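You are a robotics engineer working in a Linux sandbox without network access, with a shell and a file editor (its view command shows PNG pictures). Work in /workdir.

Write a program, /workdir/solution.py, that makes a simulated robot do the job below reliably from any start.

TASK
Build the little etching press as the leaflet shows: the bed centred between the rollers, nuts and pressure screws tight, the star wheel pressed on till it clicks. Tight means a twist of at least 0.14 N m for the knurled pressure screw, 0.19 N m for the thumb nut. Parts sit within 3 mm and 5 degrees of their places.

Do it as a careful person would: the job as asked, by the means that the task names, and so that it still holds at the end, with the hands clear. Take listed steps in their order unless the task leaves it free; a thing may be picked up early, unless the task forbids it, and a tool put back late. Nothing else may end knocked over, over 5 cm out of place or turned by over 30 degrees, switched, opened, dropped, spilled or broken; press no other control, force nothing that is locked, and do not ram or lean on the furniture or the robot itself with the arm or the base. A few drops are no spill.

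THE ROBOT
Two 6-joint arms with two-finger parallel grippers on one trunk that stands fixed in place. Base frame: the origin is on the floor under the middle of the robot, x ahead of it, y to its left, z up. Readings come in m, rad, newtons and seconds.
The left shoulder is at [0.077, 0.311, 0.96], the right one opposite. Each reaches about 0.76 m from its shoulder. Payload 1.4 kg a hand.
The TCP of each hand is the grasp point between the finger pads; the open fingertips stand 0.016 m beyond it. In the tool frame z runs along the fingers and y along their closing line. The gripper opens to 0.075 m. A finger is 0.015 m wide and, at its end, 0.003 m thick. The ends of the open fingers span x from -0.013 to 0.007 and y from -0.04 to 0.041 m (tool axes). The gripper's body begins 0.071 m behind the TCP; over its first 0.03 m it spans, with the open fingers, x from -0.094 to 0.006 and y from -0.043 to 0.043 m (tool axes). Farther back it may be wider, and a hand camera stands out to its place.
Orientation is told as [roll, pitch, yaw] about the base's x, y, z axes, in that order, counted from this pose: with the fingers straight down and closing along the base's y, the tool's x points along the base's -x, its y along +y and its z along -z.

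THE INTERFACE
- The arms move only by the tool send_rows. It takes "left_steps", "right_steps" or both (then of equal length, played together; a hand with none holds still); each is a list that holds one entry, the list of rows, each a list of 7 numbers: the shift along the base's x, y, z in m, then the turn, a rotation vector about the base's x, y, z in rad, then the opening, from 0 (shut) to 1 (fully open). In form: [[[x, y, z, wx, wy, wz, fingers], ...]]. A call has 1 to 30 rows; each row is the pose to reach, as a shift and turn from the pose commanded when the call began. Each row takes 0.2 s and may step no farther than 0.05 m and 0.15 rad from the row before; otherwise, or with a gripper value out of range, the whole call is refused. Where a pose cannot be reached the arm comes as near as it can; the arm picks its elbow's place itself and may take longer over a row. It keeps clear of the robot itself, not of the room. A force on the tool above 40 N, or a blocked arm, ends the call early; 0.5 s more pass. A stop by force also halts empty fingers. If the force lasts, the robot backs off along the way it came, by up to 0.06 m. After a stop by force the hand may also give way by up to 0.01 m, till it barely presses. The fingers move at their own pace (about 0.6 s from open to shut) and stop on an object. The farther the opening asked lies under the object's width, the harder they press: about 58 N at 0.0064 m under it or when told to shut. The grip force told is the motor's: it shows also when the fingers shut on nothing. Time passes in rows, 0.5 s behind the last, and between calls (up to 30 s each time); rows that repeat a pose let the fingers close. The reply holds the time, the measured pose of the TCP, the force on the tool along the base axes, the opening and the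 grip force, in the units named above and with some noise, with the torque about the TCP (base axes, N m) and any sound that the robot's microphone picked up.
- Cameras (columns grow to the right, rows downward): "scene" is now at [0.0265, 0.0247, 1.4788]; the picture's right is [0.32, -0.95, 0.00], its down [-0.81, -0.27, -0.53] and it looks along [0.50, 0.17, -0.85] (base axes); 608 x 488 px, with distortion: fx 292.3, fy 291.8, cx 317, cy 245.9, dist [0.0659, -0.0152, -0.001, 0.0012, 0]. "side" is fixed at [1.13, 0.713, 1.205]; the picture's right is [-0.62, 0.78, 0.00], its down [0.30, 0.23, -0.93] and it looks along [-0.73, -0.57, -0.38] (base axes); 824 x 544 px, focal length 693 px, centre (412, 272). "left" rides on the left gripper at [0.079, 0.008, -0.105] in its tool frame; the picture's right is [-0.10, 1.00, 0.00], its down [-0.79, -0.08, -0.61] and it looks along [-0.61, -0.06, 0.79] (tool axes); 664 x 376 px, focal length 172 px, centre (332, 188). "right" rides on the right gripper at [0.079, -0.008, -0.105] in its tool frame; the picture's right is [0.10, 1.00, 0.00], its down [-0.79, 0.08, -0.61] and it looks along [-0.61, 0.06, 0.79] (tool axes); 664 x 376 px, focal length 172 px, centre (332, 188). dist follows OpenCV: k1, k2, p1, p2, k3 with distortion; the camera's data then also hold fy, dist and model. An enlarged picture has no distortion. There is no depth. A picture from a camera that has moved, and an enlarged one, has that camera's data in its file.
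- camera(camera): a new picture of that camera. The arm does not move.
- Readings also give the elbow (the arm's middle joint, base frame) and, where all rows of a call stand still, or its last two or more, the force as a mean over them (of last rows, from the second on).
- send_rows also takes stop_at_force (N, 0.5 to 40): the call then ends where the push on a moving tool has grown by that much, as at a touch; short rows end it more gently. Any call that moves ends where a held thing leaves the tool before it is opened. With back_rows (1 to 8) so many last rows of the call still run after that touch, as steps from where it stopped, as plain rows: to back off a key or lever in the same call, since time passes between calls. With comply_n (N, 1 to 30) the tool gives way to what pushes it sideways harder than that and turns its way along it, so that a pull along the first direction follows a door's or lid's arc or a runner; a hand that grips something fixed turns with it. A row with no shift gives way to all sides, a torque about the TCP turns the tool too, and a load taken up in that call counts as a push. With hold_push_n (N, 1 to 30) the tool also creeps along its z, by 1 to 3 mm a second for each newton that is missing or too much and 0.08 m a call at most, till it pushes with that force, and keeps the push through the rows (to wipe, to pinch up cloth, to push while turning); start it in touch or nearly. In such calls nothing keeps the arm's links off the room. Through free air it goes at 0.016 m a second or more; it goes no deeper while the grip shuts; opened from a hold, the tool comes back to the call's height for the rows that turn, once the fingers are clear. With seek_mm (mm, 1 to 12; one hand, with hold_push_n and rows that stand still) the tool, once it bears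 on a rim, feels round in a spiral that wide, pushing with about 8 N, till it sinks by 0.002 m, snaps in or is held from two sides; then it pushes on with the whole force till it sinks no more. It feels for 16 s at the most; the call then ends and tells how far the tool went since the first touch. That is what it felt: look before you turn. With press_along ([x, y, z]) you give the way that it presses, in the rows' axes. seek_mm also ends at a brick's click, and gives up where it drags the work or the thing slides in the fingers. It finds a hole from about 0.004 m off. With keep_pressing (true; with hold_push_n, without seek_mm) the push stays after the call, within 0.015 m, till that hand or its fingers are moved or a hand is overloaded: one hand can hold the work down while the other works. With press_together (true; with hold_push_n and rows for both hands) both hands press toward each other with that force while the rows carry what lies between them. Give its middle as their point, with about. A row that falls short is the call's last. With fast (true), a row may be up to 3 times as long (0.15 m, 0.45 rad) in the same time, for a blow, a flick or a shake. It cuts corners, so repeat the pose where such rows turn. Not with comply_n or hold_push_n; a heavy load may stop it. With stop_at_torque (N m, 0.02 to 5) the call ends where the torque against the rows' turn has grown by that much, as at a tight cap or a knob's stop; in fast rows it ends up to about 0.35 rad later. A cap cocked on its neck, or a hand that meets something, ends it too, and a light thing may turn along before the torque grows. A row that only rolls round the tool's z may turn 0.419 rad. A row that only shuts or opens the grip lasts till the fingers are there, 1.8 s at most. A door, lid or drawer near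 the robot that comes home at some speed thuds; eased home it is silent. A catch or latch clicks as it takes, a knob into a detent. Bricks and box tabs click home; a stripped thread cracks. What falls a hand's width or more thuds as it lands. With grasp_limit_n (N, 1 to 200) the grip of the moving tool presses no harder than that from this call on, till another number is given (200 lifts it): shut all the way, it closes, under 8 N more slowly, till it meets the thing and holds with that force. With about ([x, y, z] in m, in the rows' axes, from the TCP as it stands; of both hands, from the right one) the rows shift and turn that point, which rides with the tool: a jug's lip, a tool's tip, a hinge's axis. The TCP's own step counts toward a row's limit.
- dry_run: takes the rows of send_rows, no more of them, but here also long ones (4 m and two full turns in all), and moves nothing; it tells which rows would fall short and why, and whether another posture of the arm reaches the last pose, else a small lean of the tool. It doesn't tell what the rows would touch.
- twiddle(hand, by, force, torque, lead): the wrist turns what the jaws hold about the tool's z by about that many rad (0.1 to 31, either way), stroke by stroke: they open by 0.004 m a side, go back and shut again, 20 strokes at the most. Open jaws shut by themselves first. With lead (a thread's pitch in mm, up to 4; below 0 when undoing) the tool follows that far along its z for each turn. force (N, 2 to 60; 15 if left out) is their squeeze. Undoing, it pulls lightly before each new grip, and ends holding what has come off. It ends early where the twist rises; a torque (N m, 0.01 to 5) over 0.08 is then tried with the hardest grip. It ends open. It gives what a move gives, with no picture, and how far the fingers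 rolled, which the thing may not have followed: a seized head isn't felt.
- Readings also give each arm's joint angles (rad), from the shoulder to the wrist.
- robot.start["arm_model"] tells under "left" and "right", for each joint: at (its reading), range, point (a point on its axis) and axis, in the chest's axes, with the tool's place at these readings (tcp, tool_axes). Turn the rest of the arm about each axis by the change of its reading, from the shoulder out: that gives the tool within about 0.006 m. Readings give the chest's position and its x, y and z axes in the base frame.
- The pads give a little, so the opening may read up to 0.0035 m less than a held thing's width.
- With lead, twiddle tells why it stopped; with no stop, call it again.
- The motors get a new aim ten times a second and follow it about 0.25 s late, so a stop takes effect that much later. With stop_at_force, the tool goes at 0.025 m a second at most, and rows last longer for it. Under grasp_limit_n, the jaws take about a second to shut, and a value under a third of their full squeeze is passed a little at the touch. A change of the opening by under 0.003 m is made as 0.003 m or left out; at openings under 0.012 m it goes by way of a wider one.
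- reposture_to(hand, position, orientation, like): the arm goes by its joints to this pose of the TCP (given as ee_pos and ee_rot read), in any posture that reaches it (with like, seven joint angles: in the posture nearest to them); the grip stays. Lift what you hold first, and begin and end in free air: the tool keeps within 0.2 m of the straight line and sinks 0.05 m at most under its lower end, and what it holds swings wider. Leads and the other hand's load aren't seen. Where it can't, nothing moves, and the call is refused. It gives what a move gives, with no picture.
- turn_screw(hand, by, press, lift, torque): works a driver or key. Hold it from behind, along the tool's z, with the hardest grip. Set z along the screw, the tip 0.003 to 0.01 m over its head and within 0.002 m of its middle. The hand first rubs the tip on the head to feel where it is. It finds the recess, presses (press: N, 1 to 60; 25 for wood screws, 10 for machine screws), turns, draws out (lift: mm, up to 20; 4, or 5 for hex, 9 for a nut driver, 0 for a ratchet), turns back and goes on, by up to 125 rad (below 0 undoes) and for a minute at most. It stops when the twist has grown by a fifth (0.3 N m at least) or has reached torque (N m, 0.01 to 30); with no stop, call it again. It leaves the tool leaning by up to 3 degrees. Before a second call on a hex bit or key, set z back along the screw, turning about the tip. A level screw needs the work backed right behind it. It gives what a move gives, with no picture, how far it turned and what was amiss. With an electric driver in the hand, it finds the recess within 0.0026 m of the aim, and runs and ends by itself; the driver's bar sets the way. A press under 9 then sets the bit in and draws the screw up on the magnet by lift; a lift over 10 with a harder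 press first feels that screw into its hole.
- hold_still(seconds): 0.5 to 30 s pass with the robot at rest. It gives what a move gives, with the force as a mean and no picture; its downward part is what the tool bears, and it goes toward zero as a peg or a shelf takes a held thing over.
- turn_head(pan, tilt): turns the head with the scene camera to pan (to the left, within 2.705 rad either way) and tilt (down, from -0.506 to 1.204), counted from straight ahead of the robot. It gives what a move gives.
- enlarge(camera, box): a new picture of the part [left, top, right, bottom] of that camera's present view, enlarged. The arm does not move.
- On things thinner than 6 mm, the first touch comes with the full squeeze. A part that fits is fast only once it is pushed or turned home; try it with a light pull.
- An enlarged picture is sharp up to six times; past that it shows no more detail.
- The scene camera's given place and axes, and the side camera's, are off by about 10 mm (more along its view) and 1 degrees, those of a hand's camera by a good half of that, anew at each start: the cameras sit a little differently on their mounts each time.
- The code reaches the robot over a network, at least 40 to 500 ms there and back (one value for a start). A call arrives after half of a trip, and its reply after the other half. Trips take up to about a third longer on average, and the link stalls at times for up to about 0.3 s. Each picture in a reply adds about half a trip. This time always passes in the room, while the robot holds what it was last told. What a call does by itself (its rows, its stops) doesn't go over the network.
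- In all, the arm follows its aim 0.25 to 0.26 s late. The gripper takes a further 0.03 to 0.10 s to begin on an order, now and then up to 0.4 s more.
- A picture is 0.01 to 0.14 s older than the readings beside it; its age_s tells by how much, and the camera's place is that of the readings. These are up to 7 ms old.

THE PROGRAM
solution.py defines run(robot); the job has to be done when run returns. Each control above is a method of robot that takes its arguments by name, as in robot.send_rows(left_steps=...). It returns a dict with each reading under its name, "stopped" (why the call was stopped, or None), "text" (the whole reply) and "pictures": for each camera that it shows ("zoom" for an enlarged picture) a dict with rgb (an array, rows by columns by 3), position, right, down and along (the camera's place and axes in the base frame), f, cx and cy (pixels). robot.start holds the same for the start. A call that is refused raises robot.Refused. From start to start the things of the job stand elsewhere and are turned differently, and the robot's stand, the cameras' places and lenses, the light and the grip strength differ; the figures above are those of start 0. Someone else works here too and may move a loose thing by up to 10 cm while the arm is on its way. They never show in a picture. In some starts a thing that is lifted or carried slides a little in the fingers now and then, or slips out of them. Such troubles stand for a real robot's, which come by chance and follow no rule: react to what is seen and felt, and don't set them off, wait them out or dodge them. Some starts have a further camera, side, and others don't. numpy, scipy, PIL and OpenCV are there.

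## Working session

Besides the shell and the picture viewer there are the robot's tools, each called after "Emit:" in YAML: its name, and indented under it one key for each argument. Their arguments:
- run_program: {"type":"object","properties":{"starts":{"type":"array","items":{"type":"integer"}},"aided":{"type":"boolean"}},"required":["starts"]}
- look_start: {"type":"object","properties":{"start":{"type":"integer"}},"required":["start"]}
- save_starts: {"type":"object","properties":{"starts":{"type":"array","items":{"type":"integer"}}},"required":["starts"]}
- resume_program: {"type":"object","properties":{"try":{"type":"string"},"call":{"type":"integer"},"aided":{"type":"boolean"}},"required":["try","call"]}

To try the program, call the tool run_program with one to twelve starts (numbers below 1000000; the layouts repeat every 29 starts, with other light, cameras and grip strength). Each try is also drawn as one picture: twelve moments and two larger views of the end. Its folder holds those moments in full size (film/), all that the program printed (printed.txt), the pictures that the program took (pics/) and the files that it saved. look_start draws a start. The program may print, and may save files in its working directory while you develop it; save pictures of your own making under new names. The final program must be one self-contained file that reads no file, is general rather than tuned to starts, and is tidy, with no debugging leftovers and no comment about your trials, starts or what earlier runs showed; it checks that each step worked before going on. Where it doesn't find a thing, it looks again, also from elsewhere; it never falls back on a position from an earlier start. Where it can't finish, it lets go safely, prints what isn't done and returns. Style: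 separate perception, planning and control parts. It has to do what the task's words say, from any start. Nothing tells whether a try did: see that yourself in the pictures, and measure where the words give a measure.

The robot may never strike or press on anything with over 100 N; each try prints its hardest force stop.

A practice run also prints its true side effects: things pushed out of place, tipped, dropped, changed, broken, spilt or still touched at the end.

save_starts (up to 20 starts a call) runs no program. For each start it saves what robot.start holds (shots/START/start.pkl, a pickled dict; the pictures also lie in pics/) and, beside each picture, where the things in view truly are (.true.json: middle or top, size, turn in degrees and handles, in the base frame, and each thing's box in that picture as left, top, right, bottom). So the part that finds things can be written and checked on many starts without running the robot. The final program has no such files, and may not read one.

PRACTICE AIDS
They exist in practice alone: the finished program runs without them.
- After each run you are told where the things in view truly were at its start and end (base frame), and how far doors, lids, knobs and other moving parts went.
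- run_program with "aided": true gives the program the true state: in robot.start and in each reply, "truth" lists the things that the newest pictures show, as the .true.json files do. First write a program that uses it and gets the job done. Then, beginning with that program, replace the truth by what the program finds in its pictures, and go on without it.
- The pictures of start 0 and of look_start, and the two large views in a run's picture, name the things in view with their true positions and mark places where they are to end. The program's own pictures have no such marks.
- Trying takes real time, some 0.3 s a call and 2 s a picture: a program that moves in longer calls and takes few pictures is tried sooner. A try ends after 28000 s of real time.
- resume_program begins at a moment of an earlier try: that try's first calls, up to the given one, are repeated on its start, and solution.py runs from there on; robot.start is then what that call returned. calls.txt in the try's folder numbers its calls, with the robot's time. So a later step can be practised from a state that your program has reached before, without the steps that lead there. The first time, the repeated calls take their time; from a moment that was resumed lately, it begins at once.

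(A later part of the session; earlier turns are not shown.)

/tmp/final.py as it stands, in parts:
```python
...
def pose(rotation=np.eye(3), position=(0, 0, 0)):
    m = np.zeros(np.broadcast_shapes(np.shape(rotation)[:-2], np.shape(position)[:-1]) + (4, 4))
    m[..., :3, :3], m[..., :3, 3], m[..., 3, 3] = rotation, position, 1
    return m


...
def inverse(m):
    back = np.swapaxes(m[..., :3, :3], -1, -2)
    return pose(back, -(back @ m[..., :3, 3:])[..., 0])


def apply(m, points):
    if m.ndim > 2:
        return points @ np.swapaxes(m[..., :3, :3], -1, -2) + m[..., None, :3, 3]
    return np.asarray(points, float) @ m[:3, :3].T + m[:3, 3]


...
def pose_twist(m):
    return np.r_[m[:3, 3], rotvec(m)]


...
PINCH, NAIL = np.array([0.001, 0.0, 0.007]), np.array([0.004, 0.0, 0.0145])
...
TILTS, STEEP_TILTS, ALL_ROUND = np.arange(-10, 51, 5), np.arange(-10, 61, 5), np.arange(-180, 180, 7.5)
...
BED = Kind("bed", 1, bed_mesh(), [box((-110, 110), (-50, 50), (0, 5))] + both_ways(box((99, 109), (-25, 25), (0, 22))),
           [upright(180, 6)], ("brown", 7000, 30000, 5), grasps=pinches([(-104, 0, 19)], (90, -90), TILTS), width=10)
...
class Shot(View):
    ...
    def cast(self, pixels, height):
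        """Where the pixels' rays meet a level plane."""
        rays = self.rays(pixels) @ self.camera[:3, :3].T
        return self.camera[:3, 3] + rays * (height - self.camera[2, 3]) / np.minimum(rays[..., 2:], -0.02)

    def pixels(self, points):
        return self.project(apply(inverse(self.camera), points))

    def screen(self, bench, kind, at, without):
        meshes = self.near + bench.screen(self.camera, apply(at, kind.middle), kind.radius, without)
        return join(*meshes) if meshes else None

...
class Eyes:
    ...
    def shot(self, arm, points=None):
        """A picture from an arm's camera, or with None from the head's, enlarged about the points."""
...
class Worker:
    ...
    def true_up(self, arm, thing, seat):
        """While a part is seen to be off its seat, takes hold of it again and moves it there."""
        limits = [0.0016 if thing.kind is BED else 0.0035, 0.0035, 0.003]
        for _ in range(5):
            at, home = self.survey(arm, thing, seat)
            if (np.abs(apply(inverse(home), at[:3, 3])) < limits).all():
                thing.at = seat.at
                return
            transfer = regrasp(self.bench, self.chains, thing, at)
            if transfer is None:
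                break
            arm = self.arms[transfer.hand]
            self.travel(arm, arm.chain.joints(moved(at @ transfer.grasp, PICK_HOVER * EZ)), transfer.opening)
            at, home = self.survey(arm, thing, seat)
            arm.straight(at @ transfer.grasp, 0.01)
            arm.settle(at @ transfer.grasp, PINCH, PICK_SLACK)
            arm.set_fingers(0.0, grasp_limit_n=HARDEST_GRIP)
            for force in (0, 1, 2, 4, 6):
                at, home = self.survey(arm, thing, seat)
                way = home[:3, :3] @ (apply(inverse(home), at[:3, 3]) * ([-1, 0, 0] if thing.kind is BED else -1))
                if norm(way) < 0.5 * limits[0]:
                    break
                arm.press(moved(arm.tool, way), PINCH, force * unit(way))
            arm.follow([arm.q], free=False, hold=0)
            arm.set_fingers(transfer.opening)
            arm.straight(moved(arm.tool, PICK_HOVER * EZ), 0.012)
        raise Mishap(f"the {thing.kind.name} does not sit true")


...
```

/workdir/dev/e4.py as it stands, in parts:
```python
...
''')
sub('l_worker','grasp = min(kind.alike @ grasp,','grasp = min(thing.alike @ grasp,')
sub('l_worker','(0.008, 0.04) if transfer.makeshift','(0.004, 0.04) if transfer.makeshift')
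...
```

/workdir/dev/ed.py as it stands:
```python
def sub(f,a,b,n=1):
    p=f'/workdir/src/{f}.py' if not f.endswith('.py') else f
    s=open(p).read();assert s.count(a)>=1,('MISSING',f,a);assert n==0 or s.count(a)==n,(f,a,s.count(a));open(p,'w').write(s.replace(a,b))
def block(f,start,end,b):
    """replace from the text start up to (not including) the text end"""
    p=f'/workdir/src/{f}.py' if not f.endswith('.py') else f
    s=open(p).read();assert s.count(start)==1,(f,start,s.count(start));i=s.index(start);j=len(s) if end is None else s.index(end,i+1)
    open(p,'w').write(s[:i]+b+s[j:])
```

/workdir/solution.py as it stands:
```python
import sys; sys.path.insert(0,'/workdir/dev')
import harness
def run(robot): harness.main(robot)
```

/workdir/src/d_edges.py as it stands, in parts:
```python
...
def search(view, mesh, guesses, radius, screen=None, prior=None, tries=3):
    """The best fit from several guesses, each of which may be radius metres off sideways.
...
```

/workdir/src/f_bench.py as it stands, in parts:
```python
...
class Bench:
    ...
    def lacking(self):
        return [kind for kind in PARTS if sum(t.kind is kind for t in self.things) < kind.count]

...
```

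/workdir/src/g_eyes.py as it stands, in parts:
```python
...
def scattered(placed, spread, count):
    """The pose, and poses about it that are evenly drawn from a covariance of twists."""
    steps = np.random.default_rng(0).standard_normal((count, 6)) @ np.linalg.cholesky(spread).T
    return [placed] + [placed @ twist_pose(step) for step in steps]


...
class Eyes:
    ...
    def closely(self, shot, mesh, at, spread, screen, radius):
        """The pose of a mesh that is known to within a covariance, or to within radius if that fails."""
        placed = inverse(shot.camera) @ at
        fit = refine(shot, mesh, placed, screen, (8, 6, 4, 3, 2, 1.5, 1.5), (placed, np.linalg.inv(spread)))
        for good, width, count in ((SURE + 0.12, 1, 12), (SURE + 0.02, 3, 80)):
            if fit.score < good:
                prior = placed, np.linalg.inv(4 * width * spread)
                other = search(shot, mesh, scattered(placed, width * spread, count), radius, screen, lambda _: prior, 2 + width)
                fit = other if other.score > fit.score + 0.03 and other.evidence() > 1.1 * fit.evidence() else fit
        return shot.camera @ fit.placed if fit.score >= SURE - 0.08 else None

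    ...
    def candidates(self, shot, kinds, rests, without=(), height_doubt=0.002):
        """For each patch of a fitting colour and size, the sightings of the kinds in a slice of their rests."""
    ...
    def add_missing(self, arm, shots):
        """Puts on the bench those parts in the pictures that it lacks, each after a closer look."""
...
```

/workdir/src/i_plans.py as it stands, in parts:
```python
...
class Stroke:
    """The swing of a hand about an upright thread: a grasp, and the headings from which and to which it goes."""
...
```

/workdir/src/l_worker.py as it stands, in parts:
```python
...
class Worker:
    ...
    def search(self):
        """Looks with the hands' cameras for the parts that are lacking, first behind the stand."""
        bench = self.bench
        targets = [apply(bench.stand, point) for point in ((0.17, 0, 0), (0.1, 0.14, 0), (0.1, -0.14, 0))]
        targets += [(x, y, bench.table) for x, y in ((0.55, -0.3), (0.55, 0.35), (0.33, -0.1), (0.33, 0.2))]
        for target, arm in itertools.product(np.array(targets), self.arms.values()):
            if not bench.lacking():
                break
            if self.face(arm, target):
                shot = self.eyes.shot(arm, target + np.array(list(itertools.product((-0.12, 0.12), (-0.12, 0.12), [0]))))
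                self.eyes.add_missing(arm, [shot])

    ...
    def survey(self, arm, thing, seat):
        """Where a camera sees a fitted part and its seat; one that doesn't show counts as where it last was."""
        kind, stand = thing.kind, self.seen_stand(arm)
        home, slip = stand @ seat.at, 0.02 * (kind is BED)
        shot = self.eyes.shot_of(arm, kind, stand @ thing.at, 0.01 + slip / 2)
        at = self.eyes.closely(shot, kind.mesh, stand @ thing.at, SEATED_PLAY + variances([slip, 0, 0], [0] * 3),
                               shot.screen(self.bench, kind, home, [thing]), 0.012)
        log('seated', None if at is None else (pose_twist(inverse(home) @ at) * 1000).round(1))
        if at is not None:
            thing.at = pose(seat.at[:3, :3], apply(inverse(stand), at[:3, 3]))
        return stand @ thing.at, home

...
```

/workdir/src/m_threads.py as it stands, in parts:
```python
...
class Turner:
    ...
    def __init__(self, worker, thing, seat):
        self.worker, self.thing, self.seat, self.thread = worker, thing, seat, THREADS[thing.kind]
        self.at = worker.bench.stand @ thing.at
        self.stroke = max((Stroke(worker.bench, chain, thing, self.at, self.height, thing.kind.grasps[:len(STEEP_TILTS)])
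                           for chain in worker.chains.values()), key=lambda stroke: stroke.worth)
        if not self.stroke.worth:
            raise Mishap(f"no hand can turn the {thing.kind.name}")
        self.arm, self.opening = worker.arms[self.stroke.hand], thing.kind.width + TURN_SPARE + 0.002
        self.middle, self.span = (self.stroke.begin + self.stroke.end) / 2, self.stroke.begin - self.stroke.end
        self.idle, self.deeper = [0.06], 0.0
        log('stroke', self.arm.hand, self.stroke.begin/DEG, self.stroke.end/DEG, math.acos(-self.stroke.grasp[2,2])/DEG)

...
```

```bash
cd /workdir/dev; python - <<'E'
from ed import *
sub('l_worker','''        log('seated', None if at is None else (pose_twist(inverse(home) @ at) * 1000).round(1))
        if at is not None:
            thing.at = pose(seat.at[:3, :3], apply(inverse(stand), at[:3, 3]))
''','''        if at is not None and kind is BED and arm is None:
            at = shot.slid_to(at, home[2, 3], 0.002)
        log('seated', None if at is None else (pose_twist(inverse(home) @ at) * 1000).round(1))
        if at is not None:
            thing.at = pose(seat.at[:3, :3], apply(inverse(stand), at[:3, 3]))
''')
sub('l_worker','limits = [0.0016 if','limits = [0.0015 if')
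sub('f_bench','''    def screen(self, bench, kind, at, without):
        meshes = self.near''','''    def slid_to(self, at, height, most):
        """A pose shifted along the line of sight, which is measured worst, till it is up to most nearer to a height."""
        height = np.clip(height, at[2, 3] - most, at[2, 3] + most)
        return pose(at[:3, :3], self.cast(self.pixels(at[:3, 3]), height))

    def screen(self, bench, kind, at, without):
        meshes = self.near''')
E
cat make.py; python make.py /tmp/final.py; awk 'length>120{print FILENAME": "FNR": "length}' /tmp/final.py | wc -l;  awk 'length>120{print FNR": "$0}' /tmp/final.py; head -12 /tmp/final.py
```

```text
"""builds the self-contained solution from src/"""
import glob,re,ast,sys,collections
parts=[open('/workdir/src/_head.py').read()]+[open(f).read() for f in sorted(glob.glob('/workdir/src/[a-z]_*.py'))]
s='\n\n\n'.join(p.strip('\n') for p in parts)+'\n'
s=''.join(l for l in s.splitlines(True) if not re.match(r'\s*(log|truth)\(',l))
out=[];lines=s.splitlines(True);i=0
while i<len(lines):
    l=lines[i]
    if l.rstrip().endswith('# resume'):
        ind=len(l)-len(l.lstrip());i+=1
        while lines[i].strip() and len(lines[i])-len(lines[i].lstrip())>ind: out.append(lines[i][4:]);i+=1
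        continue
    out.append(l);i+=1
s=''.join(out);tree=ast.parse(s)
open(sys.argv[1] if len(sys.argv)>1 else '/tmp/final.py','w').write(s)
uses=collections.Counter(n.id for n in ast.walk(tree) if isinstance(n,ast.Name) and isinstance(n.ctx,ast.Load))
uses.update(n.attr for n in ast.walk(tree) if isinstance(n,ast.Attribute) and isinstance(n.ctx,ast.Load))
for n in ast.walk(tree):
    if isinstance(n,(ast.FunctionDef,ast.ClassDef)) and not uses[n.name] and not n.name.startswith('__') and n.name!='run': print('unused def',n.name)
    if isinstance(n,ast.Attribute) and isinstance(n.ctx,ast.Store) and not uses[n.attr]: print('unused attr',n.attr)
    if isinstance(n,ast.FunctionDef):
        loads={m.id for m in ast.walk(n) if isinstance(m,ast.Name) and isinstance(m.ctx,ast.Load)}
        for v in {m.id for m in ast.walk(n) if isinstance(m,ast.Name) and isinstance(m.ctx,ast.Store)}|{a.arg for a in n.args.args}:
            if v not in loads and v not in('_','self'): print('unused local',n.name,v)
for n in tree.body:
    for m in ast.walk(n) if isinstance(n,ast.Assign) else ():
        if isinstance(m,ast.Name) and isinstance(m.ctx,ast.Store) and not uses[m.id]: print('unused global',m.id)
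    for a in n.names if isinstance(n,(ast.Import,ast.ImportFrom)) else ():
        if not uses[a.asname or a.name]: print('unused import',a.name)
import builtins
g={};exec(compile(s,'final','exec'),g)
stores={m.id for m in ast.walk(tree) if isinstance(m,ast.Name) and not isinstance(m.ctx,ast.Load)}|{m.arg for m in ast.walk(tree) if isinstance(m,ast.arg)}|{m.name for m in ast.walk(tree) if isinstance(m,(ast.FunctionDef,ast.ExceptHandler))}
print('undefined',{m.id for m in ast.walk(tree) if isinstance(m,ast.Name)}-stores-set(g)-set(dir(builtins)))
print(len(s.splitlines()),'lines; long:',[k+1 for k,l in enumerate(s.splitlines()) if len(l)>122])
undefined set()
2836 lines; long: [1191, 1281]
6
500:             across, centres = grip[:3, :3] @ self.grasps[0][:3, 1], apply(self.alike @ self.grasps[0], PINCH[None])[:, 0]
1191:                 other = search(shot, mesh, scattered(placed, width * spread, count), radius, screen, lambda _: prior, 2 + width)
1281:             found = [s for shot in shots for s in self.candidates(shot, bench.lacking(), rests)] if bench.lacking() else []
2143:                 shot = self.eyes.shot(arm, target + np.array(list(itertools.product((-0.12, 0.12), (-0.12, 0.12), [0]))))
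2388:     """In mm the pitch, how far over its seat the thread takes hold, and from where on it surely hasn't; tight in N m."""
2486:         self.stroke = max((Stroke(worker.bench, chain, thing, self.at, self.height, thing.kind.grasps[:len(STEEP_TILTS)])
"""Builds the little etching press: rollers, bed, bearing blocks, bridges, nuts, screws, star wheel."""
import contextlib
import itertools
import math

import cv2
import numpy as np
from scipy.spatial.transform import Rotation


# ======================================================================================
# Geometry: rigid transforms and the kinematics of the arms
```

```bash
cd /workdir/dev; sed -n 494,506p /tmp/final.py; cat ../src/n_wheel.py
```

```text
        spin = rotvec(at[:3, :3].T @ near[:3, :3])[self.axis]
        return at @ pose(axis_turn(self.axis, spin))

    def squared(self, grip):
        """The pose in the tool's frame in which both pads lie flat against the part, if grip is near it."""
        if self.axis is None:
            across, centres = grip[:3, :3] @ self.grasps[0][:3, 1], apply(self.alike @ self.grasps[0], PINCH[None])[:, 0]
        else:
            across, centres = EY - grip[1, self.axis] * grip[:3, self.axis], np.zeros((1, 3))
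        turn = turn_onto(across * np.sign(across[1]), EY)
        flat = turned_about(grip, PINCH, turn)
        off = min(apply(flat, centres)[:, 1], key=abs)
        return moved(flat, -off * EY) if norm(turn) < min(0.12, 0.004 / self.radius) and abs(off) < 0.004 else grip
# ======================================================================================
# Control: pushing. One hand pushes the star wheel on while the other holds the stand from the far side.
# ======================================================================================
WHEEL_PUSHES = (6, 12, 18, 24, 29, 34, 38, 42)
STAND_FRICTION, FLEX_A_NEWTON = 9, 0.0002


def clicks(arm):
    return "click" in arm.heard or "snap" in arm.heard


def lean_on_stand(worker, arm):
    """Brings the shut fingers to the stand's side; returns the tool's pose there, or None if that can't be."""
    tool, out = brace(worker.bench, arm.chain), side_of(arm.hand) * worker.bench.stand[:3, 1]
    if tool is not None:
        worker.move(arm, arm.chain.joints(moved(tool, 0.035 * out)), 0.002)
        arm.straight(moved(tool, 0.008 * out), 0.01)
        arm.settle(moved(tool, 0.008 * out), FINGERTIP, slackness((2, 3, 2), (5, 5, 5)), 2)
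        arm.press(moved(tool, -0.002 * out), FINGERTIP, -2 * out, 5)
        log('brace', (apply(inverse(worker.bench.stand), apply(arm.tool, FINGERTIP)) * 1000).round(1), arm.force, tool[:3, 2])
    return tool


def slide_stand(worker, goal):
    """Slides the stand sideways to a pose, bit by bit and with no more force than that takes."""
    stand = worker.bench.stand
    way = apply(inverse(stand), goal[:3, 3])[1]
    if abs(way) < 0.005:
        return
    arm, along = worker.arms["left" if way < 0 else "right"], np.sign(way) * stand[:3, 1]
    worker.park_both()
    tool, force, gone = lean_on_stand(worker, arm), 5, 0.0
    if tool is None:
        raise Mishap("no hand can slide the stand")
    while gone - FLEX_A_NEWTON * force < abs(way) - 0.002 and force < 30:
        arm.press(moved(tool, (gone + 0.005) * along), FINGERTIP, force * along)
        step = (apply(arm.tool, FINGERTIP) - apply(tool, FINGERTIP)) @ along - gone
        gone, force = gone + step, force + 1.5 * (step < 0.003) - 1.0 * (step > 0.008)
        log('slide', force, (apply(inverse(stand), apply(arm.tool, FINGERTIP)) * 1000).round(1), arm.force)
    gone -= FLEX_A_NEWTON * force
    arm.press(moved(tool, gone * along), FINGERTIP, np.zeros(3))
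    arm.straight(moved(tool, (gone - 0.035) * along), 0.012)
    worker.calibration.doubt_stand([0.005, 0.005, 0, 0.04], moved(stand, gone * along))
    worker.look_round()
    log('slid', way, (pose_twist(inverse(stand) @ worker.bench.stand) * 1000).round(1))


def enter_wheel(worker, arm, seat, turn):
    """Slips the held wheel over the end of the shaft; returns the stand's pose as seen from there."""
    stand = worker.seen_stand(arm)
    for aside in worker.asides(arm):
        out = stand[:3, :3] @ seat.out
        stand = worker.line_up(arm, seat, turn, stand, aside - out * (aside @ out))
        truth(worker, arm, seat, 'before')
        goal = moved(arm.tool, (seat.entry - 0.007 - worker.height(arm, seat, stand)) * out)
        for force in (0, 3):
            arm.press(goal, arm.grip[:3, 3], -force * out, 4)
            log('enter', force, rel(arm, seat, turn, stand), arm.force)
        stand = worker.sight(arm, seat, stand)
        log('seen', rel(arm, seat, turn, stand))
        truth(worker, arm, seat, 'entered')
        if worker.height(arm, seat, stand) < seat.entry - 0.004:
            return stand
        worker.draw_back(arm, seat, stand)
    raise Mishap("the star wheel does not find the shaft")


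def push_wheel(arm, other, home, brace_tool, out):
    """Pushes harder and harder, with the other hand taking up the force; tells whether the wheel clicked."""
    point, clicked = arm.grip[:3, 3], clicks(arm)
    for force in WHEEL_PUSHES:
        if brace_tool is not None and force > STAND_FRICTION:
            other.press(brace_tool, FINGERTIP, (force - STAND_FRICTION) * out)
        ran = arm.press(home, point, -force * out, 4, hold=2)
        log('push', force, (pose_twist(inverse(home @ arm.grip) @ arm.tool @ arm.grip) * 1000).round(1), arm.force, other.force, arm.heard)
        clicked = clicked or clicks(arm) or clicks(other)
        if clicked or not ran:
            break
    arm.press(home, point, -STAND_FRICTION * out)
    if brace_tool is not None:
        other.press(brace_tool, FINGERTIP, np.zeros(3))
    arm.press(home, point, np.zeros(3))
    return clicked


def press_wheel_on(worker, arm, seat):
    """Pushes the held wheel onto the shaft until it clicks."""
    other, turn = arm.other, worker.bring(arm, seat)
    brace_tool = lean_on_stand(worker, other)
    out = worker.bench.stand[:3, :3] @ seat.out
    try:
        stand = enter_wheel(worker, arm, seat, turn)
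        for _ in range(3):
            if push_wheel(arm, other, stand @ seat.at @ turn @ inverse(arm.grip), brace_tool, out):
                break
            stand = worker.sight(arm, seat, worker.seen_stand(arm))
        else:
            if worker.height(arm, seat, stand) > 0.002:
                worker.draw_back(arm, seat, stand)
                raise Mishap("the star wheel does not click")
            print("the star wheel is seen to be home, but no click was heard")
    finally:
        if brace_tool is not None:
            other.straight(moved(brace_tool, -0.035 * out), 0.012)
    thing = worker.release(arm, 0.035 * out)
    thing.at, thing.fitted = seat.at, True
    truth(worker, arm, seat, 'released')
```

```bash
cd /workdir/dev; python - <<'E'
from ed import *
sub('c_parts','''            across, centres = grip[:3, :3] @ self.grasps[0][:3, 1], apply(self.alike @ self.grasps[0], PINCH[None])[:, 0]
''','''            across = grip[:3, :3] @ self.grasps[0][:3, 1]
            centres = apply(self.alike @ self.grasps[0], PINCH[None])[:, 0]
''')
sub('g_eyes','''                prior = placed, np.linalg.inv(4 * width * spread)
                other = search(shot, mesh, scattered(placed, width * spread, count), radius, screen, lambda _: prior, 2 + width)
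''','''                prior, guesses = (placed, np.linalg.inv(4 * width * spread)), scattered(placed, width * spread, count)
                other = search(shot, mesh, guesses, radius, screen, lambda _: prior, 2 + width)
''')
sub('g_eyes','''            found = [s for shot in shots for s in self.candidates(shot, bench.lacking(), rests)] if bench.lacking() else []
            looked = []
''','''            if not bench.lacking():
                return
            found, looked = [s for shot in shots for s in self.candidates(shot, bench.lacking(), rests)], []
''')
sub('l_worker','''        for target, arm in itertools.product(np.array(targets), self.arms.values()):
''','''        square = np.array(list(itertools.product((-0.12, 0.12), (-0.12, 0.12), [0])))
        for target, arm in itertools.product(np.array(targets), self.arms.values()):
''')
sub('l_worker','''                shot = self.eyes.shot(arm, target + np.array(list(itertools.product((-0.12, 0.12), (-0.12, 0.12), [0]))))
                self.eyes.add_missing(arm, [shot])
''','''                self.eyes.add_missing(arm, [self.eyes.shot(arm, target + square)])
''')
sub('m_threads','''    """In mm the pitch, how far over its seat the thread takes hold, and from where on it surely hasn't; tight in N m."""
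''','''    """The pitch, how far over its seat it takes hold and from where on it surely hasn't (mm), and the tight twist."""
''')
sub('m_threads','''        self.at = worker.bench.stand @ thing.at
        self.stroke = max((Stroke(worker.bench, chain, thing, self.at, self.height, thing.kind.grasps[:len(STEEP_TILTS)])
''','''        self.at, grasps = worker.bench.stand @ thing.at, thing.kind.grasps[:len(STEEP_TILTS)]
        self.stroke = max((Stroke(worker.bench, chain, thing, self.at, self.height, grasps)
''')
E
python make.py /workdir/solution.py; awk 'length>120{print FNR": "$0}' /workdir/solution.py; grep -n -i -E "log\(|truth|snapshot|open\(|pickle|trial|start [0-9]|TODO|debug" /workdir/solution.py; grep -n "print(" /workdir/solution.py; cp /workdir/solution.py final_060.py; cp -r ../src ../src_060
```

```text
undefined set()
2838 lines; long: []
588:            self._tones[blur] = np.log(smooth + 30)
932:    red, green, blue = np.log((cv2.GaussianBlur(rgb, (0, 0), 0.8) + 5.0) / (table_colour + 5.0)).transpose(2, 0, 1)
2691:            print("the star wheel is seen to be home, but no click was heard")
2804:                print(f"trouble: {mishap}")
2836:            print(f"stopped: {mishap}")
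2838:    print("not done: " + ", ".join(left) if left else "the press is built")
```

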